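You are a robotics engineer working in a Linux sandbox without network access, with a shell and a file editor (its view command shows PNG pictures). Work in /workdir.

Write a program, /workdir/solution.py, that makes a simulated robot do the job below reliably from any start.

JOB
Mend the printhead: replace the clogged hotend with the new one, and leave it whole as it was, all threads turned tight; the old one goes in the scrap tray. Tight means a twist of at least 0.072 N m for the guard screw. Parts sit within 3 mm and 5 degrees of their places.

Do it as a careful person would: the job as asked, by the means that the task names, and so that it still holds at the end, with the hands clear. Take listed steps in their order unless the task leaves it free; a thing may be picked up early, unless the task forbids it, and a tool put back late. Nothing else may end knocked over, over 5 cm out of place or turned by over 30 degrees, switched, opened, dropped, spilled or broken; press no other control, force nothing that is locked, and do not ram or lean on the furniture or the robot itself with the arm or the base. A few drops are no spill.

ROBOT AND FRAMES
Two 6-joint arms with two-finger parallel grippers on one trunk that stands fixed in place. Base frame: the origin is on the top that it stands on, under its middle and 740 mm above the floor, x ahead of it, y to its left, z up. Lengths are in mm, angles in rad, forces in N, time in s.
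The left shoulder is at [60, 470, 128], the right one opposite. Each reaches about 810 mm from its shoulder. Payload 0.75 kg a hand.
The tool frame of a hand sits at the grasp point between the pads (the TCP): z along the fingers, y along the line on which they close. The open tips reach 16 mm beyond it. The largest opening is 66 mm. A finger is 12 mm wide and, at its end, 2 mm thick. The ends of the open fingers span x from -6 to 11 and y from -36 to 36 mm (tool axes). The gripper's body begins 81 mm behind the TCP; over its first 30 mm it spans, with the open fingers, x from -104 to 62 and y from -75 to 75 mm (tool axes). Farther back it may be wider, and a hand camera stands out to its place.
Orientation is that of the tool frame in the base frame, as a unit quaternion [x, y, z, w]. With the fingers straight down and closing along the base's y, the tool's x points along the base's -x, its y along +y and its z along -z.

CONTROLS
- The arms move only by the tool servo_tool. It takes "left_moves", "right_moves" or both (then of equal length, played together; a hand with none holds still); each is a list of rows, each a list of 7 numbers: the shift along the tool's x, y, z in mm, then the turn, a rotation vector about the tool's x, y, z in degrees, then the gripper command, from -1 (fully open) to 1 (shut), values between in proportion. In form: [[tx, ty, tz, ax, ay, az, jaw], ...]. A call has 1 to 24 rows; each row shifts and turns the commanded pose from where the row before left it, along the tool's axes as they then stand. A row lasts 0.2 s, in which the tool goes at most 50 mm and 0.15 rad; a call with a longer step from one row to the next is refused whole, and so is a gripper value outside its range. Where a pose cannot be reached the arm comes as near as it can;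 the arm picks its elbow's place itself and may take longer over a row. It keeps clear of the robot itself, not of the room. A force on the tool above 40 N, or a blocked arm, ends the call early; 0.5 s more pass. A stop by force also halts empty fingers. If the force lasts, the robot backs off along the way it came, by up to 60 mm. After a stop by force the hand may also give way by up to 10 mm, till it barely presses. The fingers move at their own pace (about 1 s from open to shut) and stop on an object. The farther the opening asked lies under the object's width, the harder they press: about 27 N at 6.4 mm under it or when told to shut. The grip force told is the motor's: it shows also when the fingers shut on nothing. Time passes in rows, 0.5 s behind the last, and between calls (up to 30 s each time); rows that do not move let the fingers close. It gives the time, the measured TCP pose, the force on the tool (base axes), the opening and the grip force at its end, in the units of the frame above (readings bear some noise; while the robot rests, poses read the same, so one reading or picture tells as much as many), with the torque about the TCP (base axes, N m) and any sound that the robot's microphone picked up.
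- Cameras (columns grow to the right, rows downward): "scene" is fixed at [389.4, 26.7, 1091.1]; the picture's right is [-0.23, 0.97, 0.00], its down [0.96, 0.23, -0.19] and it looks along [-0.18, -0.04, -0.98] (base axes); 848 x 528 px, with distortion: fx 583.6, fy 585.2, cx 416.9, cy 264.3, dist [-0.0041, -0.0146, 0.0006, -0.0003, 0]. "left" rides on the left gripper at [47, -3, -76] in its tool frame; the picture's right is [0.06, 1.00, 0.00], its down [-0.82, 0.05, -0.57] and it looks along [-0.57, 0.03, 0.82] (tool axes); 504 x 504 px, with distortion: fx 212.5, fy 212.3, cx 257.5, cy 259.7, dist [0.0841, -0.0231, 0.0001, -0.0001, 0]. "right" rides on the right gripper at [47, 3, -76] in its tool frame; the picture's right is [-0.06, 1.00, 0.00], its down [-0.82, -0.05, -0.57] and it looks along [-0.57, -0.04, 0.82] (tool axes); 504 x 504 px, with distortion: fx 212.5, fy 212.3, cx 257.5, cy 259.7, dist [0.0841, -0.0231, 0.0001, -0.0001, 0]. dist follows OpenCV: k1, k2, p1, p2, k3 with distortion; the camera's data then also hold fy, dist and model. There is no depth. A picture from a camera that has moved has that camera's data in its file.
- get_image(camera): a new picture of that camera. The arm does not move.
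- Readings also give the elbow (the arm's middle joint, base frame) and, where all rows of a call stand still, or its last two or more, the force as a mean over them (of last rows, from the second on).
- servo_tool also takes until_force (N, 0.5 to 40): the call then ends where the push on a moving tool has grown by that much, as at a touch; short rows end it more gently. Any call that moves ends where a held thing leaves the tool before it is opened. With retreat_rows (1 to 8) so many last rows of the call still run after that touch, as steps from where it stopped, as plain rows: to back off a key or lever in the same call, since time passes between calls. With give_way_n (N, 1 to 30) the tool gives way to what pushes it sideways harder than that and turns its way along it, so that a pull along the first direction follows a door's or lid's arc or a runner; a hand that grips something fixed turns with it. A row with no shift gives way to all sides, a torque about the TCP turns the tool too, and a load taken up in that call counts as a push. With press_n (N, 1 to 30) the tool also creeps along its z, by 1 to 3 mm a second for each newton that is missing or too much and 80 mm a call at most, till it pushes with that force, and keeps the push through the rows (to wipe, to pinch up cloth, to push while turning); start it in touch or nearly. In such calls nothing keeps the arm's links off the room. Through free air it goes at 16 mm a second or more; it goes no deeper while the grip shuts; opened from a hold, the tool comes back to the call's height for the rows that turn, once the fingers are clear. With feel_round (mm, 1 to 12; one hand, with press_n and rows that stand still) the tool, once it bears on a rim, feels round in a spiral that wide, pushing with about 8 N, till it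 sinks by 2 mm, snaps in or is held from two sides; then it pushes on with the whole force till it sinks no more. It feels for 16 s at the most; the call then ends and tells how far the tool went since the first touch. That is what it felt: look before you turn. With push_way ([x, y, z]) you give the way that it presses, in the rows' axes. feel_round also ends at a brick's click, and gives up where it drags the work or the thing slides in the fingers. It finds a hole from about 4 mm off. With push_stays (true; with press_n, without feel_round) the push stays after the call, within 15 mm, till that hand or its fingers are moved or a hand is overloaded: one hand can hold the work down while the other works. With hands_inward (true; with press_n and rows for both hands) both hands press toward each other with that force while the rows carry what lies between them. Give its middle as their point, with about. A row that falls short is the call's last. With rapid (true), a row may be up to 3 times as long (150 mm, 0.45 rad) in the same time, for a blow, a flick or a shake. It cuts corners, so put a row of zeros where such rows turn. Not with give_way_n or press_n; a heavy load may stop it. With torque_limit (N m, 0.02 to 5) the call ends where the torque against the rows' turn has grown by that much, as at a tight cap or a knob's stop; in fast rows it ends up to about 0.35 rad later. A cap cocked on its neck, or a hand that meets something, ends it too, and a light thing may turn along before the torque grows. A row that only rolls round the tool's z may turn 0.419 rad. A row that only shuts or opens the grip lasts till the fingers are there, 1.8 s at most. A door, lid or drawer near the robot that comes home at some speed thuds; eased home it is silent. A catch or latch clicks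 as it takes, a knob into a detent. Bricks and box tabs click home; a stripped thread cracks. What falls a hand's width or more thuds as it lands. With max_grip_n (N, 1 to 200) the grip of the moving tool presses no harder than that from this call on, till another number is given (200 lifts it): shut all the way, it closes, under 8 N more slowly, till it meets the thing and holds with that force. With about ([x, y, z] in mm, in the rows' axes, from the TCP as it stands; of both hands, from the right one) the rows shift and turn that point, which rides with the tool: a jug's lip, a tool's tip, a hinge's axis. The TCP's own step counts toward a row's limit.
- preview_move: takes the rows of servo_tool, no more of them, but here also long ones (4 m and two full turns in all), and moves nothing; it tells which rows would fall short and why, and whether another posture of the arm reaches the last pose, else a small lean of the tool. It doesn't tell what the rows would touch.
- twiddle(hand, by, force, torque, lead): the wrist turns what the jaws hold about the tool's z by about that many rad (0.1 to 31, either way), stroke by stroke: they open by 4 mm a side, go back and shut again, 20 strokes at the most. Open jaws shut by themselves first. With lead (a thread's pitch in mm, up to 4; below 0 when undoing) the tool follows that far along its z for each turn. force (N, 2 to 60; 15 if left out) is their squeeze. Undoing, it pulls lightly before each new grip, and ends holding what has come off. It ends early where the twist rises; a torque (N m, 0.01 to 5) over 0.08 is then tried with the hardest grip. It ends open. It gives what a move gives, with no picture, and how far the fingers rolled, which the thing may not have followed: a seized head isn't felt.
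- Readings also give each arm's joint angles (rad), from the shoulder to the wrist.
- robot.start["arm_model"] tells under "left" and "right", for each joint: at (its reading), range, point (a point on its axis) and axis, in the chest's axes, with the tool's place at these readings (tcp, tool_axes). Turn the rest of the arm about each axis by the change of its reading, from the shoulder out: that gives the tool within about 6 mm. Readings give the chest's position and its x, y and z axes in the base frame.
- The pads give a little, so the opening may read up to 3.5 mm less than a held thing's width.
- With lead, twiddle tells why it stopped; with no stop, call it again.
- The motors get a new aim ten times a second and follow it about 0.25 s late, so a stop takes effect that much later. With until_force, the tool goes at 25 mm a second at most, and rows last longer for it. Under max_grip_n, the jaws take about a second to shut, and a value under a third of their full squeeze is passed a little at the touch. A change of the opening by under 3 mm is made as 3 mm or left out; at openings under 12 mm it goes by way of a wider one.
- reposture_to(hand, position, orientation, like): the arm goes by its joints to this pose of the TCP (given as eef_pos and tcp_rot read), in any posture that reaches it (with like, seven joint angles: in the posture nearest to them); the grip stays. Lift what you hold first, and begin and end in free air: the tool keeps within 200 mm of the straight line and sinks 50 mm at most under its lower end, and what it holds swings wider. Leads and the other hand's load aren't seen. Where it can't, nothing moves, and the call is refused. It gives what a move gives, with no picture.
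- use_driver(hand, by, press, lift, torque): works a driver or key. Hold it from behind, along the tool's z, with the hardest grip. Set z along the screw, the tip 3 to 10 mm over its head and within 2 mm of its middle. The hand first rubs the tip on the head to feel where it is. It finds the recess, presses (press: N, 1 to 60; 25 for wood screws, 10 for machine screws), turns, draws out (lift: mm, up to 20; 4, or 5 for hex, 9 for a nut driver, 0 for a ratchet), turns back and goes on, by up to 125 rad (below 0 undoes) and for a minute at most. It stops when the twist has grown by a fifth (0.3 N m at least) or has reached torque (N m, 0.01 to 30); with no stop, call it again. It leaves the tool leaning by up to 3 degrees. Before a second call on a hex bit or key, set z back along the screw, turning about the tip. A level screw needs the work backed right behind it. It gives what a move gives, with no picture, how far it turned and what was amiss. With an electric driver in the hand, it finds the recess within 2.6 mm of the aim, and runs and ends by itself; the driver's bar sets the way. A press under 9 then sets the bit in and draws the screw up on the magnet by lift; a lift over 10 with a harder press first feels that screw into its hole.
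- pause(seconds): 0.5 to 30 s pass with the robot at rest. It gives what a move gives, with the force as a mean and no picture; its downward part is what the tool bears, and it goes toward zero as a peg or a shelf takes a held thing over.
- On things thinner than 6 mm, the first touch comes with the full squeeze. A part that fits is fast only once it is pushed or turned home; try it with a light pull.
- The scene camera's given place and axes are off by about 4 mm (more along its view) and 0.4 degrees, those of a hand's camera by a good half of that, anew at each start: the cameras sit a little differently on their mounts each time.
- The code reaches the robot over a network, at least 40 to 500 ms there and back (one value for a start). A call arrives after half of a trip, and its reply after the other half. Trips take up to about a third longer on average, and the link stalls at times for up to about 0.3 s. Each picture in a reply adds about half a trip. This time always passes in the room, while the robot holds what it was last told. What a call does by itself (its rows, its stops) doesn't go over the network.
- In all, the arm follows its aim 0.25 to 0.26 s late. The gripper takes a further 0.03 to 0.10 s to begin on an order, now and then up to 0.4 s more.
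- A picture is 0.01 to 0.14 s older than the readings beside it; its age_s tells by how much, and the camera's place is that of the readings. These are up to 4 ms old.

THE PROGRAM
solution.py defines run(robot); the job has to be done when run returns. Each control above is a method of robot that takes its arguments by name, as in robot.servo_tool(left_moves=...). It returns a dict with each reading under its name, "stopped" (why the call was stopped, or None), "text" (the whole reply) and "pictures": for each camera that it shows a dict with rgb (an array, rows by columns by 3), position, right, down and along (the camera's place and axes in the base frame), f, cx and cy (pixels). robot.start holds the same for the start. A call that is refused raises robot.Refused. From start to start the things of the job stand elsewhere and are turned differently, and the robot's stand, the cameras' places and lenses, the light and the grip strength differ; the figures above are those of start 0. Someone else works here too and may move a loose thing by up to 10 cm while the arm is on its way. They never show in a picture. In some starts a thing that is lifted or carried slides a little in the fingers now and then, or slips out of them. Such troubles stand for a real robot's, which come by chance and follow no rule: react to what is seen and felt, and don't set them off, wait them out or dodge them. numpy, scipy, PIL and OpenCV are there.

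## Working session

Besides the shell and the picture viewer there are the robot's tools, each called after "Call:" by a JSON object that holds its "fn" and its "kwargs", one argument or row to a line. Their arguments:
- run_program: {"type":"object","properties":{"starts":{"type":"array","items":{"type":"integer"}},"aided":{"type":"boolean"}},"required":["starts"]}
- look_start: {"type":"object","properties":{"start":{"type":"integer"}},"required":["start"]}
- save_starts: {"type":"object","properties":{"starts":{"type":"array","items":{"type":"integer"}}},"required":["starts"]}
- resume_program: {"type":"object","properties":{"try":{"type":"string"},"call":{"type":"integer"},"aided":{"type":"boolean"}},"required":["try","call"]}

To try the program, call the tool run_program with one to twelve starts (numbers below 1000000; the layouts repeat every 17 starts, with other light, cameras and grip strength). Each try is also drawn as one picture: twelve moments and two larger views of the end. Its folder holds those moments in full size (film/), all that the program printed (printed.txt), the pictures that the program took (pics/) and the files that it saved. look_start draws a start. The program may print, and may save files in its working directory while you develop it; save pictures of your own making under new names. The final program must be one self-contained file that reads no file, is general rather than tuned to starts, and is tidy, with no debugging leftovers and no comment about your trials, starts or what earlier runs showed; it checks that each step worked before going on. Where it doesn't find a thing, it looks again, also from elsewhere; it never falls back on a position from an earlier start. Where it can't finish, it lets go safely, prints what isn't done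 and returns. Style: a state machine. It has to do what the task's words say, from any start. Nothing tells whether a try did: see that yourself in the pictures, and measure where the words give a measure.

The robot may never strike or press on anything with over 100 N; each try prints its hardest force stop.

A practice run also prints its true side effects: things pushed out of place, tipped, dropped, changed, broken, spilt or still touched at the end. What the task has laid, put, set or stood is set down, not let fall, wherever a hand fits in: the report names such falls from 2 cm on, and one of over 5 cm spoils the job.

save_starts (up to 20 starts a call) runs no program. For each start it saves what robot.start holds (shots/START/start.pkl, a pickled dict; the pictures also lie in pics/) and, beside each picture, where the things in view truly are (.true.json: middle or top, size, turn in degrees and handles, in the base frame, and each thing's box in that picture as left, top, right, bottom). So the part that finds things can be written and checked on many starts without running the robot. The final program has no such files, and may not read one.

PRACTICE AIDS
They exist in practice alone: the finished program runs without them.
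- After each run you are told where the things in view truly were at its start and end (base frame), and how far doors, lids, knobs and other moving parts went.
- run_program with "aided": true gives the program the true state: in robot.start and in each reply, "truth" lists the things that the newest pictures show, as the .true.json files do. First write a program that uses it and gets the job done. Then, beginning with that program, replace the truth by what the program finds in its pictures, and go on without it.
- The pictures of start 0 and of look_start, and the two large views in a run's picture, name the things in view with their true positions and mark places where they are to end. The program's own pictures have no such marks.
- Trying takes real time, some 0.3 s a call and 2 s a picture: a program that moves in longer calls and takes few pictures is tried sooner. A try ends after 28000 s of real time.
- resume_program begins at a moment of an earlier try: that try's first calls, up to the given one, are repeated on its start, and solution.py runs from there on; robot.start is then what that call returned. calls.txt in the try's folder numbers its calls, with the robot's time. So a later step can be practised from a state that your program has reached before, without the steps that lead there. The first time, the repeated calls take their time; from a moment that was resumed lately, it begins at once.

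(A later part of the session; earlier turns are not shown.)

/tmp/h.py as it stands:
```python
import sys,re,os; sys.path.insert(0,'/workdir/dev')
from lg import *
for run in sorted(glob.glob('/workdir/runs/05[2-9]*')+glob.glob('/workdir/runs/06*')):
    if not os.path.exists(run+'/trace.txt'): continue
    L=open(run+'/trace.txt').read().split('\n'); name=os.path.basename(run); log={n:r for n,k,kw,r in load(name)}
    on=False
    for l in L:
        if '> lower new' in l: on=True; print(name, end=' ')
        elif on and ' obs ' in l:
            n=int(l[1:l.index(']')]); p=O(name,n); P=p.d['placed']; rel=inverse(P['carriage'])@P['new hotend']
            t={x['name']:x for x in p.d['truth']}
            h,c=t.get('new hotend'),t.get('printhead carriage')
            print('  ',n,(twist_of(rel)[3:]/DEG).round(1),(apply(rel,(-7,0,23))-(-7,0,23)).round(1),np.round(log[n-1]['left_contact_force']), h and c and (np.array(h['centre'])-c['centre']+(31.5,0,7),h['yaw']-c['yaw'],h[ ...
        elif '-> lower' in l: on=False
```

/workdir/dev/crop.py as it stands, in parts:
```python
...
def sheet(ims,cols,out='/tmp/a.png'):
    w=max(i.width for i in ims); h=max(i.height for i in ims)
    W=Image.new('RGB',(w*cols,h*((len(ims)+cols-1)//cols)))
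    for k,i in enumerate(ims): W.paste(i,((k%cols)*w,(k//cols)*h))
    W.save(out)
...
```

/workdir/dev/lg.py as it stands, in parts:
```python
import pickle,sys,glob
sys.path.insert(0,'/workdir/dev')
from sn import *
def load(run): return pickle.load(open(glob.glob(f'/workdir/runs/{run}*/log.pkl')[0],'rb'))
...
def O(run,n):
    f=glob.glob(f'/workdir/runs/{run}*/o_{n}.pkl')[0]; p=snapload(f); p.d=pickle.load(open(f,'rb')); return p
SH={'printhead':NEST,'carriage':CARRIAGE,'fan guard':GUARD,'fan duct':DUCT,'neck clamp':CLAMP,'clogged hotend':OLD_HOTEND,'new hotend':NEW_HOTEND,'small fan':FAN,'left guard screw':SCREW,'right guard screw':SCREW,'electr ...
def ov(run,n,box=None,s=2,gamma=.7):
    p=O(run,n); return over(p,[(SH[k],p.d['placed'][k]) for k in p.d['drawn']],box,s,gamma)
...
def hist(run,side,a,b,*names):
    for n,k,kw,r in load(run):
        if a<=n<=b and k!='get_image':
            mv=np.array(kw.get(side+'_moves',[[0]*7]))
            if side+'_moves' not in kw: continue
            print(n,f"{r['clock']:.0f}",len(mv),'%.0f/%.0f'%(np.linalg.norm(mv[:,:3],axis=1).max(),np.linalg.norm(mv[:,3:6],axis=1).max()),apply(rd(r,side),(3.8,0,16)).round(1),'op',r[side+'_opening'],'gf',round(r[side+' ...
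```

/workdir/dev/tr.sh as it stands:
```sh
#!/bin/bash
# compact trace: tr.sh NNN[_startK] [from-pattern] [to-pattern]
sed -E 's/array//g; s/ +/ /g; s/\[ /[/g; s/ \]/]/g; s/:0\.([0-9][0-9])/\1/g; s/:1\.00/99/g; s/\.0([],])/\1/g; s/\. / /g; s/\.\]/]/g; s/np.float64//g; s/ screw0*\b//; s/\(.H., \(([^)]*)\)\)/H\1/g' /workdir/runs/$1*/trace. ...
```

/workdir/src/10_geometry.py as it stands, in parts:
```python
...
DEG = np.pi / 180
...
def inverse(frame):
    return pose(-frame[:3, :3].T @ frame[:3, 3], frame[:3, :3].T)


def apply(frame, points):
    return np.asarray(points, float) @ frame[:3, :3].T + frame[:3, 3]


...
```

```bash
cd /workdir && sed -i "s#if not os.path.exists(run+'/trace.txt')#if not os.path.exists(run+'/log.pkl')#" /tmp/h.py && python3 /tmp/h.py | cut -c1-150
```

```text
063_start1    365 [-1.1 -1.5  0.1] [-0.5  0.3  6.2] [-2. -1.  8.] (array([-0.5,  0. ,  5. ]), 0.0, 3)
063_start1    373 [-0.3 -0.1  0. ] [-0.1 -0.4  5.5] [-1.  0.  9.] (array([-0.5,  0. ,  6. ]), 0.0, 1)
   375 [-0.7 -0.   0.2] [-0.2 -0.5  5.3] [-3.  6. 24.] (array([-0.5, -1. ,  5. ]), 0.0, 1)
063_start1    383 [-0.6 -0.1  0.1] [ 1.5 -0.4  7.1] [-1. -2. 13.] (array([ 1.5, -1. ,  7. ]), 0.0, 1)
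063_start1    391 [-0.8 -1.6  0.2] [-0.9  0.1  6.1] [-2.  0.  9.] (array([-1.5,  0. ,  5. ]), 0.0, 3)
063_start1    397 [-0.4 -0.3  0. ] [ 0.2 -0.   7.7] [-1.  0. 12.] (array([0.5, 0. , 8. ]), 0.0, 1)
063_start1    405 [-0.7 -0.6 -0. ] [-0.3 -0.5  7.3] [-2. -1. 12.] (array([-0.5,  0. ,  7. ]), 0.0, 2)
063_start1    411 [-0.7  0.1  0.2] [ 1.1 -0.1  8.6] [-2.  8. 13.] (array([0.5, 0. , 9. ]), 0.0, 1)
063_start1    419 [-0.4 -0.4 -0.1] [-1.3 -0.1  6.5] [-1. -1. 12.] (array([-1.5,  0. ,  6. ]), 0.0, 1)
063_start1    438 [-0.9 -0.6 -0.2] [ 0.1 -0.3  7.8] [-1.  2. 15.] (array([0.5, 0. , 8. ]), 0.0, 1)
063_start1    444 [-3.   0.3  0.5] [-0.4  0.1  8. ] [-2.  1. 16.] (array([-0.5,  0. ,  8. ]), 0.0, 1)
063_start1    452 [-0.8 -1.5 -0.3] [-2.4 -1.1  8.2] [-4.  3. 18.] (array([-2.5, -1. ,  7. ]), -1.0, 4)
063_start1    460 [-0.4 -0.4 -0.6] [ 0.7  1.8 11.7] [-3. 10. 29.] (array([ 0.5,  2. , 11. ]), -1.0, 3)
063_start1    468 [-2.1 -0.  -0.1] [ 0.5 -0.3 12.9] [-3.  8. 28.] (array([ 0.5,  0. , 12. ]), -1.0, 2)
063_start1    476 [-0.7 -0.6 -0.1] [ 1.4  1.5 11.4] [-5. 13. 30.] (array([ 1.5,  2. , 10. ]), -1.0, 3)
063_start1    484 [-1.  -0.  -0.4] [ 1.3 -0.7 14.5] [-4. 10. 33.] (array([ 1.5, -1. , 14. ]), -1.0, 2)
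063_start1    492 [-0.8 -0.3 -0.5] [-1.5  1.3 10.5] [-5.  8. 25.] (array([-1.5,  1. , 10. ]), -1.0, 2)
063_start1    511 [-0.8  0.1 -0.4] [-0.8  0.4 12.3] [-3.  8. 30.] (array([-0.5,  0. , 12. ]), -1.0, 3)
063_start1    519 [-0.7  0.3 -0.3] [ 0.5 -0.4 13.9] [-4. 13. 31.] (array([ 0.5,  0. , 14. ]), -1.0, 3)
063_start1    527 [-1.3  0.3 -0.5] [-0.5  0.1 12.7] [-4. 10. 32.] (array([-0.5,  0. , 13. ]), -1.0, 2)
063_start1    535 [-1.6  0.2 -0.5] [-0.2 -0.5 13.3] [-3. 10. 32.] (array([-0.5, -1. , 13. ]), -1.0, 2)
063_start1    543 [-1.6  0.  -0.5] [ 0.6  0.8 11.7] [-3. 10. 32.] (array([ 0.5,  1. , 12. ]), -1.0, 2)
063_start1    551 [-1.3  0.4 -0.5] [-0.7 -1.5 13.9] [-4. 10. 35.] (array([-0.5, -1. , 14. ]), -1.0, 2)
063_start1    559 [-1.   0.7 -0.2] [ 3.1  1.2 11. ] [-3. 11. 31.] (array([ 3.5,  2. , 11. ]), -1.0, 3)
063_start1    567 [-0.8 -0.2 -0.9] [-1.4 -0.4 12.7] [-2.  7. 30.] (array([-1.5,  0. , 12. ]), -1.0, 3)
063_start1    586 [-0.6  0.2 -0.6] [-0.3  0.4 13.1] [-2. 10. 33.] (array([-0.5,  0. , 13. ]), -1.0, 3)
063_start1    594 [-0.6  0.2 -0.6] [-0.8 -0.5 13.6] [-2. 10. 33.] (array([-0.5, -1. , 14. ]), -1.0, 3)
063_start1    602 [-1.1  0.1 -0.6] [ 0.5 -0.4 14.3] [-3. 10. 35.] (array([ 0.5,  0. , 14. ]), -1.0, 3)
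063_start1    610 [-1.2  1.1 -0.6] [-6.3 -2.4 10.1] [-5.  4. 21.] (array([-5.5, -3. ,  8. ]), -1.0, 4)
063_start1    618 [0.3 2.6 2. ] [2.  3.9 9. ] [-0. 14. 36.] (array([ 3.5,  2. , 12. ]), 0.0, 10)
   618 [0.3 2.6 2. ] [2.  3.9 9. ] [-0. 14. 36.] (array([ 3.5,  2. , 12. ]), 0.0, 10)
063_start2    321 [-0.1 -0.5  0.2] [0.4 0.1 6.5] [-2.  1. 11.] (array([0.5, 0. , 6. ]), 0.0, 4)
063_start2    329 [-0.4 -0.1  0.4] [-0.2 -0.1  5.5] [-1. -0.  6.] (array([-0.5, -1. ,  5. ]), 0.0, 4)
   331 [-0.5 -0.1  0.3] [-0.2 -0.2  5. ] [-1.  3. 15.] (array([-0.5, -1. ,  5. ]), 0.0, 4)
063_start2    337 [-0.2  0.2  0.4] [0.9 0.1 7.1] [-2.  1. 10.] (array([ 0.5, -1. ,  7. ]), 0.0, 4)
063_start2    345 [-0.3 -0.4  0.3] [-0.1 -0.6  4.9] [-1. -3.  7.] (array([-0.5, -1. ,  5. ]), 0.0, 4)
   347 [-0.7 -0.4  0.2] [-0.2 -0.8  4.7] [-1.  2. 15.] (array([-0.5, -1. ,  4. ]), 0.0, 4)
063_start2    354 [-0.2  0.   0.2] [-0.   0.6  3.5] [-1. -2.  4.] (array([-0.5,  0. ,  3. ]), 0.0, 2)
   356 [-0.1  0.   0.2] [0.  0.6 3.3] [-1.  2. 12.] (array([-0.5,  0. ,  3. ]), 0.0, 2)
063_start7    387 [-0.6 -0.3 -0.1] [-0.6 -0.5  6.1] [-2.  2.  7.] (array([-0.5,  0. ,  6. ]), -1.0, 3)
063_start7    394 [-0.5  0.2 -0. ] [-0.5 -0.7  6.9] [-2.  3.  8.] (array([-0.5,  0. ,  6. ]), -1.0, 3)
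063_start7    401 [-0.2  0.3  0. ] [ 0.5 -0.9  8.2] [-1.  0. 13.] (array([ 0.5, -1. ,  8. ]), -1.0, 3)
063_start7    409 [-0.2 -0.2 -0.1] [-0.5  0.   6.1] [-0. -1. 10.] (array([-0.5,  0. ,  6. ]), -1.0, 4)
063_start7    416 [-0.7  0.  -0. ] [-0.1  0.7  5.9] [-0. -1.  9.] (array([-0.5,  1. ,  5. ]), -1.0, 4)
063_start7    422 [0.1 0.  0.1] [-0.3 -1.5  7.8] [-1. -0. 11.] (array([-0.5, -1. ,  7. ]), -1.0, 4)
063_start7    428 [-0.3  0.1  0.1] [1.7 0.1 8.2] [ 0. -1. 12.] (array([1.5, 0. , 8. ]), -1.0, 4)
063_start7    435 [-0.3 -0.4 -0.2] [-1.3 -0.   6.3] [-1.  1.  8.] (array([-1.5,  0. ,  6. ]), -1.0, 4)
063_start7    453 [ 0.3  0.1 -0.1] [-0.5  0.5  6.9] [-1. -1. 10.] (array([-0.5,  1. ,  6. ]), -1.0, 4)
063_start7    459 [-0.   0.3 -0.3] [-0.4 -0.7  7.4] [-2.  1.  9.] (array([-0.5, -1. ,  7. ]), -1.0, 4)
063_start7    467 [-0.7  0.3 -0.4] [-0.2 -0.9  7.5] [-1.  0. 11.] (array([-0.5, -1. ,  7. ]), -1.0, 3)
063_start7    475 [ 0.4 -0.2 -0.9] [-0.4 -0.5  7.2] [-1.  1.  8.] (array([-0.5,  0. ,  7. ]), -1.0, 4)
063_start7    482 [-0.7  0.1 -0.5] [-0.1  0.7  6.5] [-1. -0. 11.] (array([-0.5,  1. ,  6. ]), -1.0, 4)
063_start7    489 [ 0.3  0.  -0.7] [-0.7 -0.5  7.3] [-1. -0. 11.] (array([-0.5,  0. ,  6. ]), -1.0, 4)
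063_start7    497 [-0.2  0.1 -0.5] [-0.1 -0.8  8.1] [-2.  2. 12.] (array([-0.5, -1. ,  8. ]), -1.0, 4)
063_start7    505 [ 0.5 -0.3 -0.8] [-1.1  0.   6.6] [-2. -1.  9.] (array([-1.5,  0. ,  6. ]), -1.0, 4)
063_start7    522 [ 0.1  0.1 -0.4] [-0.6 -0.2  7.1] [-1.  1. 10.] (array([-0.5,  0. ,  6. ]), -1.0, 4)
063_start7    527 [-0.2 -0.  -0.4] [-0.7 -0.2  6.9] [-2. -0. 12.] (array([-0.5,  0. ,  6. ]), -1.0, 4)
063_start7    533 [-0.4  0.4 -0.3] [-0.9 -0.2  7. ] [-1.  2.  8.] (array([-0.5,  0. ,  6. ]), -1.0, 4)
063_start7    541 [ 0.  -0.3 -0.5] [-1.1 -0.   6.8] [-1.  1. 10.] (array([-1.5,  0. ,  6. ]), -1.0, 4)
063_start7    548 [ 0.   0.7 -0.4] [-0.2  0.8  7.3] [-1.  0. 10.] (array([-0.5,  1. ,  7. ]), -1.0, 4)
063_start7    553 [-0.3  0.4 -0.4] [-0.7 -1.   8.3] [-2.  2. 13.] (array([-0.5, -1. ,  8. ]), -1.0, 3)
063_start7    559 [-0.3  0.2 -0.4] [ 1.5 -0.2  9.4] [-1.  2. 15.] (array([1.5, 0. , 9. ]), -1.0, 4)
063_start7    564 [ 0.1 -0.4 -0.5] [-1.4  0.1  6.5] [-2.  2. 10.] (array([-1.5,  0. ,  6. ]), -1.0, 4)
063_start7    581 [-0.4  0.1 -0.2] [ 0.2 -0.3  8.6] [-1.  0. 13.] (array([ 0.5, -1. ,  8. ]), -1.0, 3)
063_start7    586 [-0.3  0.2 -0.1] [-1.  -0.6  8.1] [-1.  1. 13.] (array([-0.5, -1. ,  7. ]), -1.0, 3)
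063_start7    591 [-0.5 -0.  -0.2] [ 0.5 -0.5  9.4] [-1.  1. 14.] (array([ 0.5, -1. ,  9. ]), -1.0, 4)
063_start7    596 [-0.   0.2 -0.2] [-1.9 -0.   6.8] [-1.  2. 11.] (array([-1.5,  0. ,  6. ]), -1.0, 4)
063_start7    602 [ 0.1 -0.1 -0.2] [0.1 0.3 8.5] [-0. -0. 13.] (array([0.5, 0. , 8. ]), -1.0, 4)
063_start7    610 [-0.1  0.2  0. ] [-0.9 -1.7  9.3] [-1.  2. 14.] (array([-0.5, -2. ,  8. ]), 0.0, 4)
063_start7    615 [-0.5 -0.3  0. ] [ 1.1 -0.5  9.7] [-1.  1. 15.] (array([ 1.5, -1. ,  9. ]), 0.0, 4)
063_start7    621 [-0.3 -0.2 -0.1] [-2.  -0.1  7. ] [-2.  3. 11.] (array([-1.5,  0. ,  6. ]), -1.0, 4)
063_start7    637 [ 0.2 -0.1 -0.1] [ 0.2 -0.1  9.4] [-1.  2. 15.] (array([0.5, 0. , 9. ]), -1.0, 4)
063_start7    645 [-0.4  0.3 -0.1] [ 0.1 -0.2  9. ] [-1.  4. 15.] (array([0.5, 0. , 8. ]), -1.0, 3)
063_start7    653 [-0.6  0.2 -0.2] [ 0.7 -1.4 10.8] [-2.  3. 16.] (array([ 0.5, -2. , 10. ]), -1.0, 4)
063_start7    659 [ 0.   0.4 -0. ] [-1.5 -0.9  8.5] [-2. -1. 13.] (array([-1.5, -1. ,  8. ]), -1.0, 4)
063_start7    665 [-0.3  0.3  0.1] [0.3 0.5 8.7] [-1.  1. 15.] (array([0.5, 0. , 8. ]), 0.0, 4)
063_start7    673 [-0.7 -0.1 -0.1] [-1.  -1.8  9.2] [-2.  2. 17.] (array([-0.5, -2. ,  8. ]), -1.0, 4)
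063_start7    681 [ 0.2  0.1 -0.2] [2.  1.1 8.9] [-1.  5. 18.] (array([2.5, 1. , 8. ]), -1.0, 4)
063_start7    689 [-0.3  0.1 -0.2] [-2.1 -0.6  7.6] [-0.  2.  9.] (array([-2.5, -1. ,  7. ]), -1.0, 4)
```

```bash
cd /workdir && cat > /tmp/h.py <<'E'
import sys,re,os; sys.path.insert(0,'/workdir/dev')
from lg import *
for name in ('063_start1','063_start2','063_start7'):
    L=open('runs/'+name+'/trace.txt').read().split('\n'); log={n:r for n,k,kw,r in load(name)}
    on=False; k=0
    for l in L:
        if '> lower new' in l or '> draw_off clogged' in l: on=True
        elif on and ' obs ' in l:
            on=False; k+=1
            if k>7 and k%3: continue
            n=int(l[1:l.index(']')]); p=O(name,n); P=p.d['placed']; C=inverse(P['carriage']); rel=C@P['new hotend']; t=C@p.d['tool']
            print(name[-1],n,'neck',(apply(rel,(-7,0,23))-(-7,0,23)).round(1),'tip',apply(t,(3.8,0,16)).round(1),'axis',(t[:3,2]/DEG).round(1)[:2],'up36',apply(t,(3.8,0,-20)).round(1),log[n-1].get('left_contact_force'))
E
python3 /tmp/h.py | cut -c1-150
```

```text
1 231 neck [  17.4 -296.4  -11.5] tip [-31.6   1.8  21.7] axis [-1.1  0.5] up36 [-30.9   1.5  57.6] [-0.2, -1.4, -5.5]
1 365 neck [-0.5  0.3  6.2] tip [-29.1   0.3  18.9] axis [ 0.8 -0.3] up36 [-29.6   0.5  54.9] [-1.5, -1.3, 8.4]
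1 373 neck [-0.1 -0.4  5.5] tip [-29.2  -0.3  19. ] axis [-1.3  0.1] up36 [-28.3  -0.4  55. ] [-1.4, 0.2, 9.1]
1 383 neck [ 1.5 -0.4  7.1] tip [-27.7  -0.5  20.6] axis [-1.3 -0.3] up36 [-26.9  -0.3  56.6] [-1.2, -1.5, 12.6]
1 391 neck [-0.9  0.1  6.1] tip [-30.    0.   18.8] axis [-1.4 -0.1] up36 [-29.1   0.1  54.8] [-1.5, 0.1, 8.9]
1 397 neck [ 0.2 -0.   7.7] tip [-29.2   0.   21. ] axis [-3.5  0.3] up36 [-27.   -0.1  57. ] [-0.6, 0.2, 11.9]
1 405 neck [-0.3 -0.5  7.3] tip [-29.6  -0.5  20.6] axis [-3.5 -0.3] up36 [-27.5  -0.3  56.5] [-1.9, -0.7, 11.9]
1 419 neck [-1.3 -0.1  6.5] tip [-30.8  -0.1  19.8] axis [-3.7  0.1] up36 [-28.4  -0.1  55.7] [-1.4, -1.0, 12.0]
1 452 neck [-2.4 -1.1  8.2] tip [-31.5  -0.3  20.6] axis [-4.   3.4] up36 [-29.   -2.4  56.4] [-4.3, 3.0, 18.3]
1 476 neck [ 1.4  1.5 11.4] tip [-28.3   2.3  24.4] axis [-6.7  3.5] up36 [-24.1   0.1  60. ] [-4.7, 12.6, 29.6]
1 511 neck [-0.8  0.4 12.3] tip [-31.2   1.2  27.3] axis [-11.2   3. ] up36 [-24.2  -0.7  62.5] [-2.8, 8.5, 30.2]
1 535 neck [-0.2 -0.5 13.3] tip [-30.6   0.2  28.3] axis [-11.3   2.5] up36 [-23.5  -1.4  63.6] [-2.7, 9.8, 31.8]
1 559 neck [ 3.1  1.2 11. ] tip [-27.4   1.9  26.1] axis [-11.8   3. ] up36 [-20.   -0.   61.3] [-2.6, 10.7, 31.4]
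1 594 neck [-0.8 -0.5 13.6] tip [-31.2   0.3  28.5] axis [-11.5   3.2] up36 [-24.   -1.6  63.7] [-2.3, 9.5, 33.4]
1 618 neck [2.  3.9 9. ] tip [-27.4   2.8  26.9] axis [-12.3   4.2] up36 [-19.7   0.1  61.9] [-0.3, 14.0, 36.4]
2 230 neck [-123.1 -211.8  -10.5] tip [-29.8  -1.3  29.9] axis [-0.9 -0.2] up36 [-29.2  -1.1  65.9] [0.0, -0.6, -6.6]
2 321 neck [0.4 0.1 6.5] tip [-27.9   0.8  20.9] axis [1.  4.2] up36 [-28.5  -1.8  56.8] [-1.6, 0.6, 10.8]
2 329 neck [-0.2 -0.1  5.5] tip [-28.6   0.5  20.1] axis [0.3 3.8] up36 [-28.8  -1.9  56.1] [-1.0, -0.5, 5.8]
2 337 neck [0.9 0.1 7.1] tip [-27.6   0.7  21.9] axis [0.1 4.1] up36 [-27.7  -1.9  57.8] [-1.7, 1.3, 9.5]
2 345 neck [-0.1 -0.6  4.9] tip [-28.6   0.   19.5] axis [0.6 3.9] up36 [-29.   -2.4  55.4] [-1.0, -2.8, 6.8]
2 354 neck [-0.   0.6  3.5] tip [-28.6   0.9  18.3] axis [0.2 2.2] up36 [-28.7  -0.5  54.2] [-0.6, -1.5, 4.1]
7 267 neck [ -94.8 -136.8  -11.1] tip [-29.2   0.4  21.2] axis [-0.8  0.6] up36 [-28.7  -0.   57.2] [-0.5, -3.7, -5.6]
7 387 neck [-0.6 -0.5  6.1] tip [-28.2   0.1  22.3] axis [-1.6  2.6] up36 [-27.2  -1.5  58.3] [-2.5, 1.9, 7.2]
7 394 neck [-0.5 -0.7  6.9] tip [-28.   -0.1  23.2] axis [-2.2  2.6] up36 [-26.6  -1.8  59.1] [-1.8, 3.2, 8.5]
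7 401 neck [ 0.5 -0.9  8.2] tip [-27.   -0.3  24.7] axis [-2.3  2.9] up36 [-25.6  -2.1  60.6] [-0.6, 0.2, 12.7]
7 409 neck [-0.5  0.   6.1] tip [-28.2   0.7  22.4] axis [-2.   3.1] up36 [-26.9  -1.3  58.3] [-0.5, -0.8, 10.1]
7 416 neck [-0.1  0.7  5.9] tip [-27.6   1.4  22.1] axis [-2.  3.] up36 [-26.3  -0.5  58. ] [-0.3, -1.2, 9.1]
7 422 neck [-0.3 -1.5  7.8] tip [-27.8  -0.9  24.1] axis [-2.2  3.1] up36 [-26.5  -2.9  60. ] [-0.6, -0.4, 11.1]
7 435 neck [-1.3 -0.   6.3] tip [-29.    0.7  22.5] axis [-2.2  3.2] up36 [-27.6  -1.4  58.4] [-0.6, 0.8, 7.7]
7 467 neck [-0.2 -0.9  7.5] tip [-27.8  -0.1  23.8] axis [-3.   2.9] up36 [-25.9  -1.9  59.7] [-0.7, 0.3, 11.2]
7 489 neck [-0.7 -0.5  7.3] tip [-28.3   0.5  23.5] axis [-2.8  3.7] up36 [-26.6  -1.8  59.4] [-0.6, -0.3, 10.7]
7 522 neck [-0.6 -0.2  7.1] tip [-28.3   0.6  23.3] axis [-2.8  3.5] up36 [-26.6  -1.6  59.2] [-1.0, 1.1, 10.5]
7 541 neck [-1.1 -0.   6.8] tip [-28.9   0.8  23. ] axis [-3.3  3.3] up36 [-26.8  -1.3  58.9] [-1.2, 0.6, 10.3]
7 559 neck [ 1.5 -0.2  9.4] tip [-26.3   0.5  25.7] axis [-3.3  3.2] up36 [-24.3  -1.5  61.6] [-0.8, 2.2, 15.2]
7 586 neck [-1.  -0.6  8.1] tip [-29.    0.   24.6] axis [-4.4  3. ] up36 [-26.2  -1.9  60.4] [-1.1, 1.3, 12.6]
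7 602 neck [0.1 0.3 8.5] tip [-27.8   1.   24.9] axis [-4.   3.4] up36 [-25.3  -1.1  60.7] [-0.2, -0.3, 13.0]
7 621 neck [-2.  -0.1  7. ] tip [-29.9   0.5  23.3] axis [-4.2  3.4] up36 [-27.3  -1.6  59.1] [-1.6, 2.7, 10.9]
7 653 neck [ 0.7 -1.4 10.8] tip [-27.4  -0.7  27.3] axis [-4.7  3.1] up36 [-24.4  -2.7  63.2] [-2.2, 2.7, 15.8]
7 673 neck [-1.  -1.8  9.2] tip [-29.1  -1.1  25.7] axis [-4.6  3.1] up36 [-26.2  -3.1  61.5] [-1.9, 1.6, 17.2]
```

```bash
cd /workdir && dev/tr.sh 063_start7 "=== duct_off" "=== clamp_off" | cut -c1-200 | head -50; cat > /tmp/h.py <<'E'
import sys; sys.path.insert(0,'/workdir/dev')
from lg import *
hist('063_start7','left',155,190,'fan duct','small fan')
E
python3 /tmp/h.py | cut -c1-170
```

```text
=== duct_off call 155 t=219
[155] t=219 > remove fan duct
[155] t=219 > take left fan duct 
[157] obs l [0.7 0.2 0.1 0.1 -0.2 -0] print87 carri75 hoten56 clamp06 duct93 fan99
[159] obs l [-0.2 0.1 -0.2 0 -0.1 -0] print97 carri79 hoten25 clamp03 duct91 fan99 est[169.4 74.6 29.2] true[162 70 29] y-89.1/-90.0 t0.1/0 H[-25.9, 0.1, 44.3]
[164] t=230 > draw_off fan duct
[171] obs l [-0.1 -0.3 0.6 -0.1 -0.1 0.1] print98 carri82 hoten50 clamp00 duct79 fan99 est[170.1 75.5 32.7] true[163 71 32] y-89.5/-90.0 t2.4/2 H[-25.9, 0.5, 46]
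[177] obs l [0.1 0.2 -0.4 -0.1 -0 0] print83 carri99 hoten00 clamp25 duct77 fan99 est[170.5 75.3 46.9] true[164 71 47] y-89.1/-90.0 t2.3/2 H[-23.9, -0 , 62]
[178] ## Trouble: the fan duct has slipped from the fingers
=== recover call 178 t=265
[180] t=266 > back_off left
[181] t=268 > back_off right
[182] t=269 > look_round 
[187] spot tool block (([334., -300]), 12) est[325.5 -258 36] true[314 -262 35] y-78.3/-79.0 t0.2/0
[187] spot electric driver (([334., -298]), 2) est[333.6 -298.2 6.9] true[323 -304 6] y-88.2/None t0.1/[0.01, 0, 1]
[187] spot scrap tray (([136., -228]), -114) est[136.1 -227.9 13] true[126 -235 13] y155.6/-115.0 t0.0/0
[187] spot fan guard (([161., 211]), 1) est[135.2 210.2 3.4] true[130 206 3] y-88.7/-90.0 t0.1/0
[187] spot fan duct (([196., 66]), 9) est[170.8 62 19] true[161 69 35] y-81.0/-81.0 t0.0/13
[187] spot new hotend (([86., -67]), 156) est[114.8 -79.4 11] true[111 -82 11] y66.4/61.0 t0.0/0
=== duct_off call 187 t=272
[187] t=272 > remove fan duct
[187] t=272 > take left fan duct 
[189] obs l [-0 -0.5 -0.5 0.1 -0.1 -0.1] print98 carri81 hoten00 clamp86 duct87 fan99
[191] obs l [0.7 0 0.8 0.2 -0.1 -0] print99 carri88 hoten00 clamp38 duct83 fan99 est[167.9 73.1 36.1] true[161 69 35] y-81.1/-81.0 t14.1/13 H[-30.8, -4 , 50.6]
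[195] t=287 > draw_off fan duct
[202] obs l [-0 0.4 -0.1 -0.2 -0.1 -0.1] print98 carri99 hoten99 clamp00 duct79 fan99 est[167 74 54.2] true[160 69 54] y-82.0/-82.0 t12.9/12 H[-31.7, -3.5, 69.2]
[203] ## Trouble: the fan duct has slipped from the fingers
=== recover call 203 t=304
[205] t=305 > back_off left
[206] t=306 > back_off right
[207] t=308 > look_round 
[212] spot tool block (([334., -300]), 12) est[325.5 -258 36] true[314 -262 35] y-78.3/-79.0 t0.2/0
[212] spot electric driver (([334., -298]), 2) est[333.6 -298.2 6.9] true[323 -304 6] y-88.2/None t0.1/[0.01, 0, 1]
[212] spot scrap tray (([135., -230]), -114) est[135.3 -229.7 13] true[126 -235 13] y155.9/-115.0 t0.0/0
[212] spot fan guard (([161., 211]), 1) est[135.2 210.2 3.4] true[130 206 3] y-88.7/-90.0 t0.1/0
[212] spot fan duct (([87., 73]), 5) est[61.1 70.9 19] true[60 76 28] y-85.3/-85.0 t0.0/171
[212] spot new hotend (([89., -60]), 147) est[116 -77.3 11] true[111 -82 11] y57.2/61.0 t0.0/0
=== duct_off call 212 t=311
[212] t=311 > remove fan duct
[212] t=311 > park fan duct left
=== clamp_off call 212 t=311
156 222 7 22/1 [160.7  75.5  88.4] op 65.9 gf 0 [-2  9 -1]   (162, 70, 29, -90, 0) (159, 71, 49, -90, 0)
158 223 2 19/1 [161.7  73.7  61.9] op 65.9 gf 0 [0 0 4]   (162, 70, 29, -90, 0) (159, 71, 49, -90, 0)
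160 225 4 8/1 [159.5  73.9  43.1] op 65.9 gf 0 [ 0 -1  3]   (162, 70, 29, -90, 0) (159, 71, 49, -90, 0)
161 226 4 22/2 [160.9  75.3  44.3] op 65.9 gf 0 [-1  0  3]   (162, 70, 29, -90, 0) (159, 71, 49, -90, 0)
162 228 4 21/2 [160.9  74.7  43.9] op 65.9 gf 0 [-1  0  3]   (162, 70, 29, -90, 0) (159, 71, 49, -90, 0)
163 229 4 21/2 [160.7  74.1  44.3] op 65.9 gf 0 [ 0 -1  4]   (162, 70, 29, -90, 0) (159, 71, 49, -90, 0)
164 230 2 0/0 [160.4  74.2  43.1] op 51.0 gf 31 [0 1 4]   (162, 70, 29, -90, 0) (159, 71, 49, -90, 0)
165 234 16 7/3 [159.7  74.9  44.9] op 51.0 gf 31 [-4  7 -6]   (161, 71, 31, -90, 2) (159, 71, 51, -90, 2)
166 239 16 4/3 [158.4  75.2  47. ] op 44.9 gf 30 [-4  7 -3]   (162, 71, 31, -90, 4) (161, 71, 51, -90, 4)
167 240 3 6/1 [159.3  75.   50.5] op 44.9 gf 30 [-2  4 -8]   (163, 71, 34, -90, 4) (162, 71, 55, -90, 4)
168 244 16 7/4 [158.5  75.4  49.6] op 44.9 gf 30 [-3  9 -5]   (163, 71, 33, -90, 3) (161, 71, 53, -90, 3)
169 247 16 4/3 [158.4  75.7  50. ] op 44.9 gf 30 [-3  7 -6]   (163, 71, 33, -90, 2) (161, 71, 53, -90, 2)
170 251 16 4/3 [159.1  75.2  50.4] op 44.5 gf 29 [-3  8 -5]   (163, 71, 32, -90, 2) (161, 71, 52, -90, 2)
172 253 3 5/1 [158.7  75.6  52.3] op 44.5 gf 29 [ 0 -4 -8]   (163, 71, 34, -90, 2) (161, 71, 54, -90, 2)
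173 257 16 8/3 [158.3  75.3  56. ] op 44.5 gf 29 [-5  8  0]   (162, 71, 38, -90, 2) (160, 71, 58, -90, 2)
174 258 3 5/0 [158.1  75.2  59.8] op 44.5 gf 29 [-2  4 -4]   (162, 71, 42, -90, 2) (160, 71, 62, -90, 2)
175 259 3 4/0 [158.5  75.2  62.3] op 44.5 gf 29 [-2 -1 -4]   (163, 71, 44, -90, 2) (161, 70, 64, -90, 2)
176 263 16 7/3 [159.4  75.5  64.4] op 44.5 gf 29 [-3 10 -1]   (164, 71, 47, -90, 2) (161, 71, 67, -90, 2)
178 265 5 12/1 [158.3  76.3  94.3] op 44.5 gf 29 [ 0 -1 -6]   (163, 71, 76, -90, 2) (161, 71, 96, -90, 2)
179 266 1 3/0 [158.2  76.4  95.3] op 44.5 gf 29 [-1  2 -4]   (163, 71, 77, -90, 2) (161, 71, 97, -90, 2)
181 268 2 0/0 [158.3  76.1  95.8] op 58.5 gf 0 [ 1  1 -3]   (161, 69, 35, -81, 13) (154, 65, 54, -81, 13)
184 272 11 29/2 [111.1 257.2 317.9] op 66.0 gf 0 [ 2  1 -4]   (161, 69, 35, -81, 13) (154, 65, 54, -81, 13)
188 278 11 36/2 [161.   74.5  83.7] op 66.0 gf 0 [-1  0  3]   (161, 69, 35, -81, 13) (154, 65, 54, -81, 13)
190 280 3 7/6 [159.5  73.5  66.1] op 66.0 gf 0 [-2 10 -1]   (161, 69, 35, -81, 13) (154, 65, 54, -81, 13)
```

```bash
cd /workdir && for r in 2 1 7; do dev/tr.sh 063_start$r "=== scrap" "=== recover" | cut -c1-190 | head -16; done
```

```text
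=== scrap call 240 t=328
[241] t=332 > pick_up right clogged hotend
[241] t=332 > take right clogged hotend 
[243] obs r - hoten71 est[176 -52.4 8] true[177 -54 11] y-44.3/-45.0 t0.2/0 H[-9.6, -122.6, 13]
[245] obs r - hoten76 est[176.3 -52.3 7.5] true[177 -54 11] y-44.1/-45.0 t0.3/0 H[-9.3, -122.5, 12.5]
[249] t=342 > place_in_tray
[251] obs r - tray93 est[71.2 -275.6 12.4] true[68 -275 13] y-179.3/-90.0 t0.3/0
[251] t=345 > lay right clogged hotend 
[256] t=350 > let_go right clogged hotend 
[260] obs r - tray02 est[71.2 -275.6 12.4] true[66 -273 13] y-179.3/-90.0 t0.3/0
[260] spot scrap tray (([70., -274]), -89) est[69.5 -273.8 13] true[66 -273 13] y-179.4/-90.0 t0.0/0
[260] obs r - tray98 est[69.6 -273.8 13.1] true[66 -273 13] y-179.4/-90.0 t0.3/0
[261] obs r - hoten40 est[69.7 -268.5 15] true[67 -270 15] y-30.3/-31.0 t0.0/1
[261] spot clogged hotend False 
[261] ## Trouble: the clogged hotend is not where it was
=== recover call 261 t=355
=== scrap call 245 t=333
[246] t=338 > pick_up right clogged hotend
[246] t=338 > take right clogged hotend 
[248] obs r - hoten73 est[132.2 -3.2 3.5] true[138 -7 11] y-45.7/-46.0 t0.4/0 H[2.8, -122.3, 8.5]
[250] obs r - hoten60 est[132.1 -4 5.8] true[138 -7 11] y-46.0/-46.0 t0.4/0 H[2.6, -123.1, 10.8]
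[255] t=350 > place_in_tray
[257] obs r - tray94 est[12.4 -224.6 13.4] true[18 -225 13] y-0.2/-90.0 t0.1/0
[257] t=354 > lay right clogged hotend 
[262] t=359 > let_go right clogged hotend 
[266] obs r - tray40 est[12.4 -224.6 13.4] true[18 -224 13] y-0.2/-90.0 t0.1/0
[266] spot scrap tray False 
[266] ## Trouble: the scrap tray is not where it was
=== recover call 266 t=363
=== scrap call 275 t=371
[277] obs r - hoten96 est[6.5 -226.5 12.6] true[12 -227 15] y-1.3/-1.0 t0.1/1
[279] obs r - tray99 est[10.5 -223.7 9.2] true[18 -224 13] y-0.3/-90.0 t0.3/0
=== scrap call 280 t=410
[281] t=417 > pick_up right clogged hotend
[281] t=417 > take right clogged hotend 
[283] obs r [0.2 -0.5 -0.8 0.1 0.2 0] print87 carri75 hoten76 est[226.4 -54.3 5.7] true[218 -58 11] y1.8/0.0 t0.3/0 H[28.8, -126 , 10.6]
[285] obs r [-0.3 -0 0.2 -0.1 -0.2 -0.1] print87 carri80 hoten68 est[226.3 -54.3 6.6] true[218 -58 11] y2.1/0.0 t0.2/0 H[28.7, -126 , 11.5]
[290] t=429 > place_in_tray
[292] obs r - tray96 est[134.6 -233.1 11.6] true[126 -235 13] y156.0/-115.0 t0.3/0
[292] t=431 > lay right clogged hotend 
[297] t=437 > let_go right clogged hotend 
[301] obs r - tray13 est[134.6 -233.1 11.6] true[130 -240 13] y156.0/-115.0 t0.3/0
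[301] spot scrap tray False 
[301] ## Trouble: the scrap tray is not where it was
=== recover call 301 t=440
=== scrap call 310 t=449
[312] obs r - hoten90 est[140.4 -232.3 14.9] true[132 -236 15] y-53.6/-54.0 t0.1/0
[314] obs r - tray97 est[139.8 -238 11.4] true[130 -240 13] y155.8/-115.0 t0.3/0
```

```bash
cd /workdir && cat > /tmp/h.py <<'E'
import sys; sys.path.insert(0,'/workdir/dev')
from lg import *
hist('063_start7','right',286,301,'scrap tray','clogged')
hist('063_start2','right',249,260,'scrap tray','clogged')
sheet([ov('063_start7',301,None,1.3),ov('063_start2',261,None,1.3),ov('063_start1',266,None,1.3),ov('063_start1',248,None,1.3)],2)
E
python3 /tmp/h.py | cut -c1-170
```

```text
Traceback (most recent call last):
  File "/tmp/h.py", line 3, in <module>
    hist('063_start7','right',286,301,'scrap tray','clogged')
    ~~~~^^^^^^^^^^^^^^^^^^^^^^^^^^^^^^^^^^^^^^^^^^^^^^^^^^^^^
  File "/workdir/dev/lg.py", line 38, in hist
    print(n,f"{r['clock']:.0f}",len(mv),'%.0f/%.0f'%(np.linalg.norm(mv[:,:3],axis=1).max(),np.linalg.norm(mv[:,3:6],axis=1).max()),apply(rd(r,side),(3.8,0,16)).round(1),'op',r[side+'_opening'],'gf',round(r[side+'_gripper_force']),np.round(r[side+'_contact_force']).astype(int),r.get('heard') or '',(r['stopped'] or '')[:18],*[(*map(int,t['centre']),int(t['yaw']),t['tilt']) for t in r.get('truth',[]) if any(m in t['name'] for m in names)])
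                                                                                                                                                                                                                                                                                                                                                ~^^^^^^^^^^
KeyError: 'centre'
```

View /tmp/a.png

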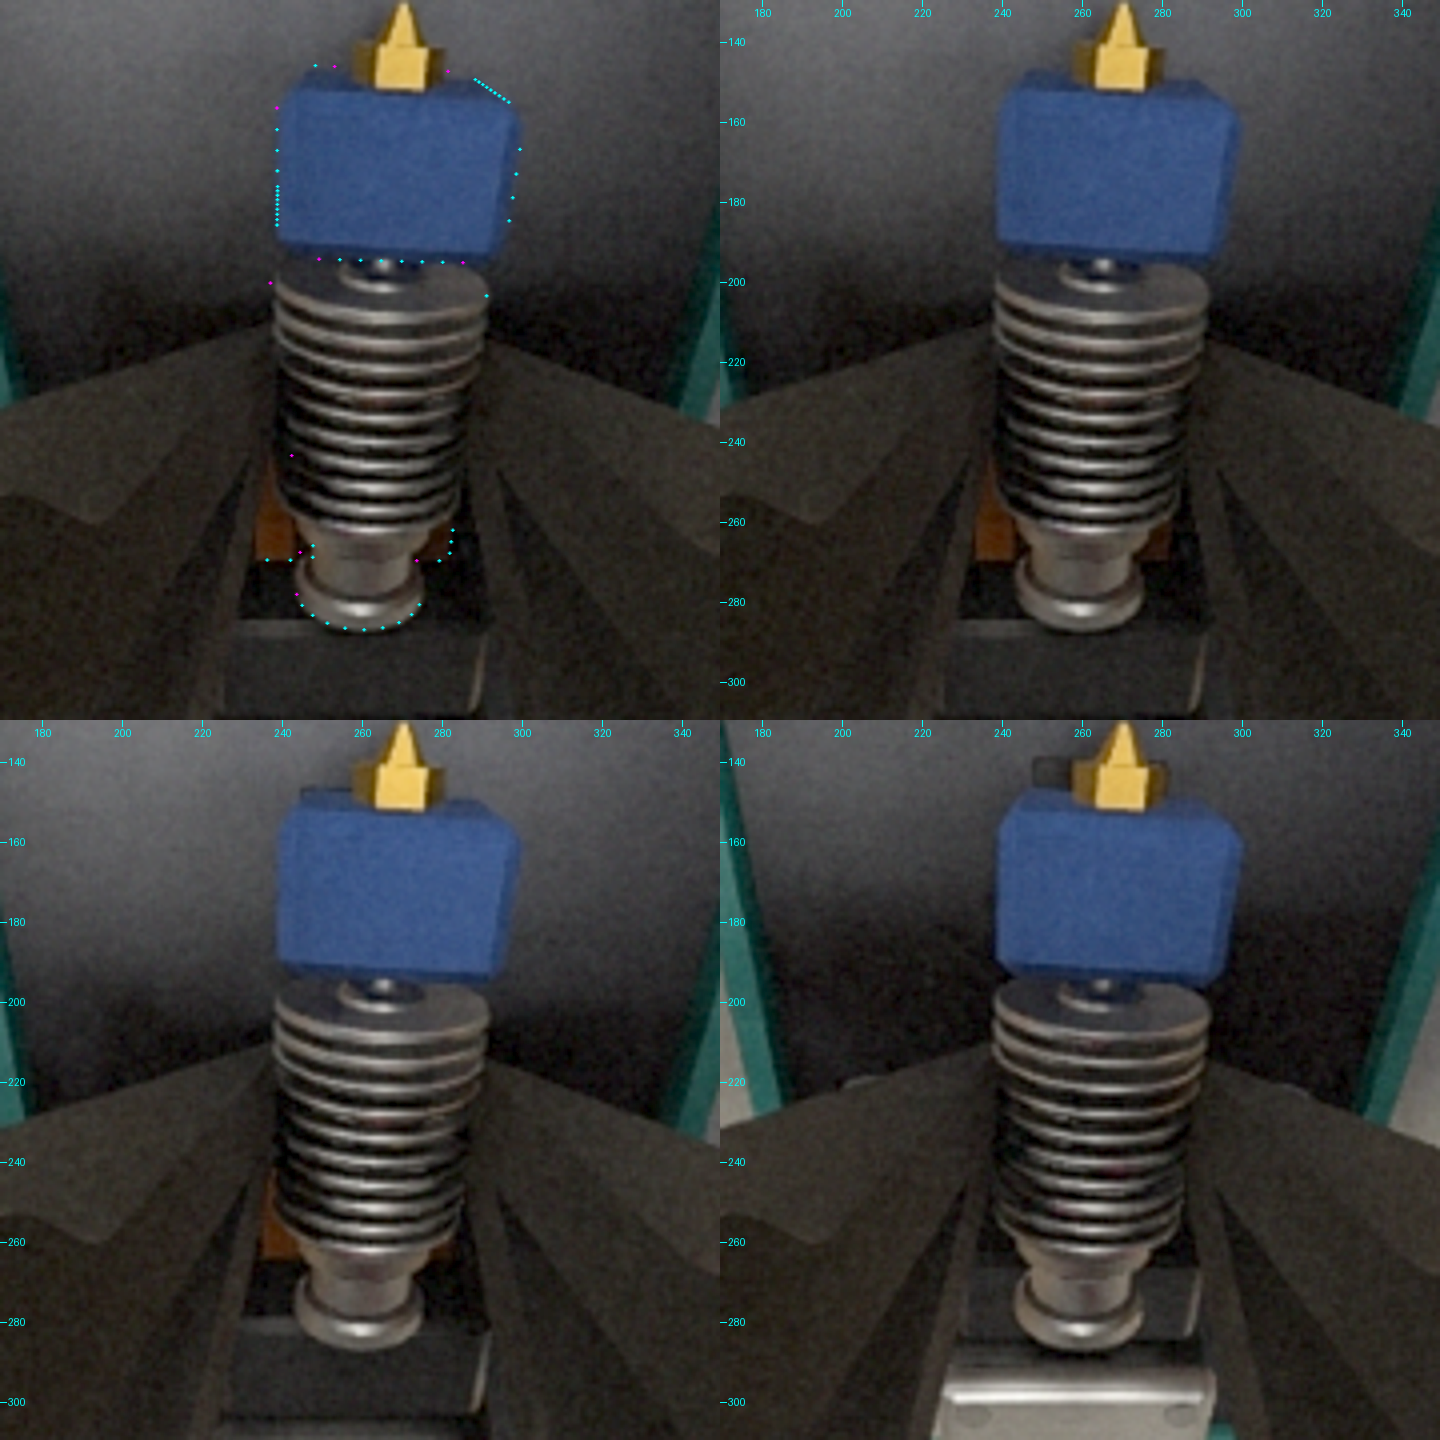

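```bash
cd /workdir && sed -i "s/for t in r.get('truth',\[\]) if any(m in t\['name'\] for m in names)\])$/for t in r.get('truth',[]) if 'centre' in t and any(m in t['name'] for m in names)])/" dev/lg.py && sed -i 's/None,1.3/None,1/g' /tmp/h.py && python3 /tmp/h.py | cut -c1-170
```

```text
286 424 4 14/2 [218.4 -58.    3.7] op 37.6 gf 0 [0 1 4]   (218, -58, 11, 0, 0) (126, -235, 13, -115, 0)
287 425 4 20/1 [217.2 -59.2   4.4] op 37.6 gf 0 [0 3 4]   (218, -58, 11, 0, 0) (126, -235, 13, -115, 0)
288 426 2 2/0 [217.5 -59.3   0.8] op 37.6 gf 0 [-1  2  4]   (218, -58, 11, 0, 0) (126, -235, 13, -115, 0)
289 428 2 0/0 [216.1 -58.8   0.7] op 20.9 gf 31 [0 6 7]   (217, -58, 11, 2, 0) (126, -235, 13, -115, 0)
290 429 3 25/2 [215.1 -58.3  30.9] op 20.9 gf 30 [ 0  0 -6]   (217, -58, 42, 2, 1) (126, -235, 13, -115, 0)
291 431 9 25/6 [ 127.1 -231.6   80.5] op 20.9 gf 31 [3 7 0]   (129, -231, 92, -54, 2) (126, -235, 13, -115, 0)
293 432 1 32/2 [ 125.9 -234.3   53.5] op 20.9 gf 31 [1 0 4]   (127, -233, 65, -55, 1) (126, -235, 13, -115, 0)
294 434 3 13/0 [ 127.6 -234.2   14.2] op 20.9 gf 31 [-1  1  4]   (128, -233, 25, -54, 1) (126, -235, 13, -115, 0)
295 435 4 3/0 [ 127.9 -233.4    5.1] op 20.9 gf 31 [1 1 3]   (128, -232, 16, -54, 1) (126, -235, 13, -115, 0)
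296 436 1 2/0 [ 128.  -233.8    4.1] op 20.9 gf 30 [1 0 7]   (128, -232, 15, -54, 1) (126, -235, 13, -115, 0)
297 437 2 1/0 [ 128.  -233.7    3.8] op 20.9 gf 31 [ 0 -4 22]   (128, -232, 15, -54, 0) (126, -235, 13, -115, 0)
298 438 1 4/0 [ 128.  -233.7    3.9] op 20.9 gf 31 [ 0 -1 12]   (128, -232, 15, -54, 0) (126, -235, 13, -115, 0)
299 439 2 0/0 [ 127.4 -231.3    4.3] op 37.7 gf 0 [-1  0  8]   (132, -236, 15, -54, 0) (130, -239, 13, -115, 0)
300 440 4 22/2 [ 126.5 -230.2   49. ] op 38.0 gf 0 [ 1  0 -6]   (132, -236, 15, -54, 0) (130, -240, 13, -115, 0)
249 342 3 26/2 [177.3 -48.3  32.1] op 20.8 gf 33 [ 0 -1 -7]   (178, -55, 43, -45, 1) (68, -275, 13, -90, 0)
250 345 10 30/2 [  66.5 -264.1   76.9] op 20.8 gf 33 [0 7 0]   (68, -272, 87, -30, 1) (68, -275, 13, -90, 0)
252 346 1 29/3 [  66.5 -266.    51.8] op 20.8 gf 33 [2 2 2]   (68, -274, 63, -31, 0) (68, -275, 13, -90, 0)
253 347 3 13/1 [  66.8 -264.4   13.9] op 20.8 gf 33 [-2  2  4]   (69, -272, 25, -31, 0) (68, -275, 13, -90, 0)
254 348 4 2/0 [  67.3 -263.2    4.4] op 20.8 gf 32 [0 0 8]   (69, -271, 15, -31, 0) (68, -275, 13, -90, 0)
255 349 2 2/0 [  67.2 -263.1    4.3] op 20.8 gf 32 [ 1 -3 18]   (69, -271, 15, -31, 0) (68, -275, 13, -90, 0)
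256 350 2 2/0 [  67.2 -262.3    4.2] op 20.8 gf 33 [ 1 -7 31]   (69, -270, 15, -31, 0) (68, -274, 13, -90, 0)
257 351 1 6/0 [  67.3 -262.2    4.3] op 20.8 gf 32 [-1 -5 10]   (69, -270, 15, -31, 0) (68, -274, 13, -90, 0)
258 353 2 0/0 [  66.8 -263.3    4.5] op 38.0 gf 0 [-1 -2 -1]   (67, -270, 15, -31, 1) (66, -273, 13, -90, 0)
259 355 4 20/1 [  68.6 -263.6   49.2] op 38.0 gf 0 [ 1 -1 -6]   (67, -270, 15, -31, 1) (66, -273, 13, -90, 0)
```

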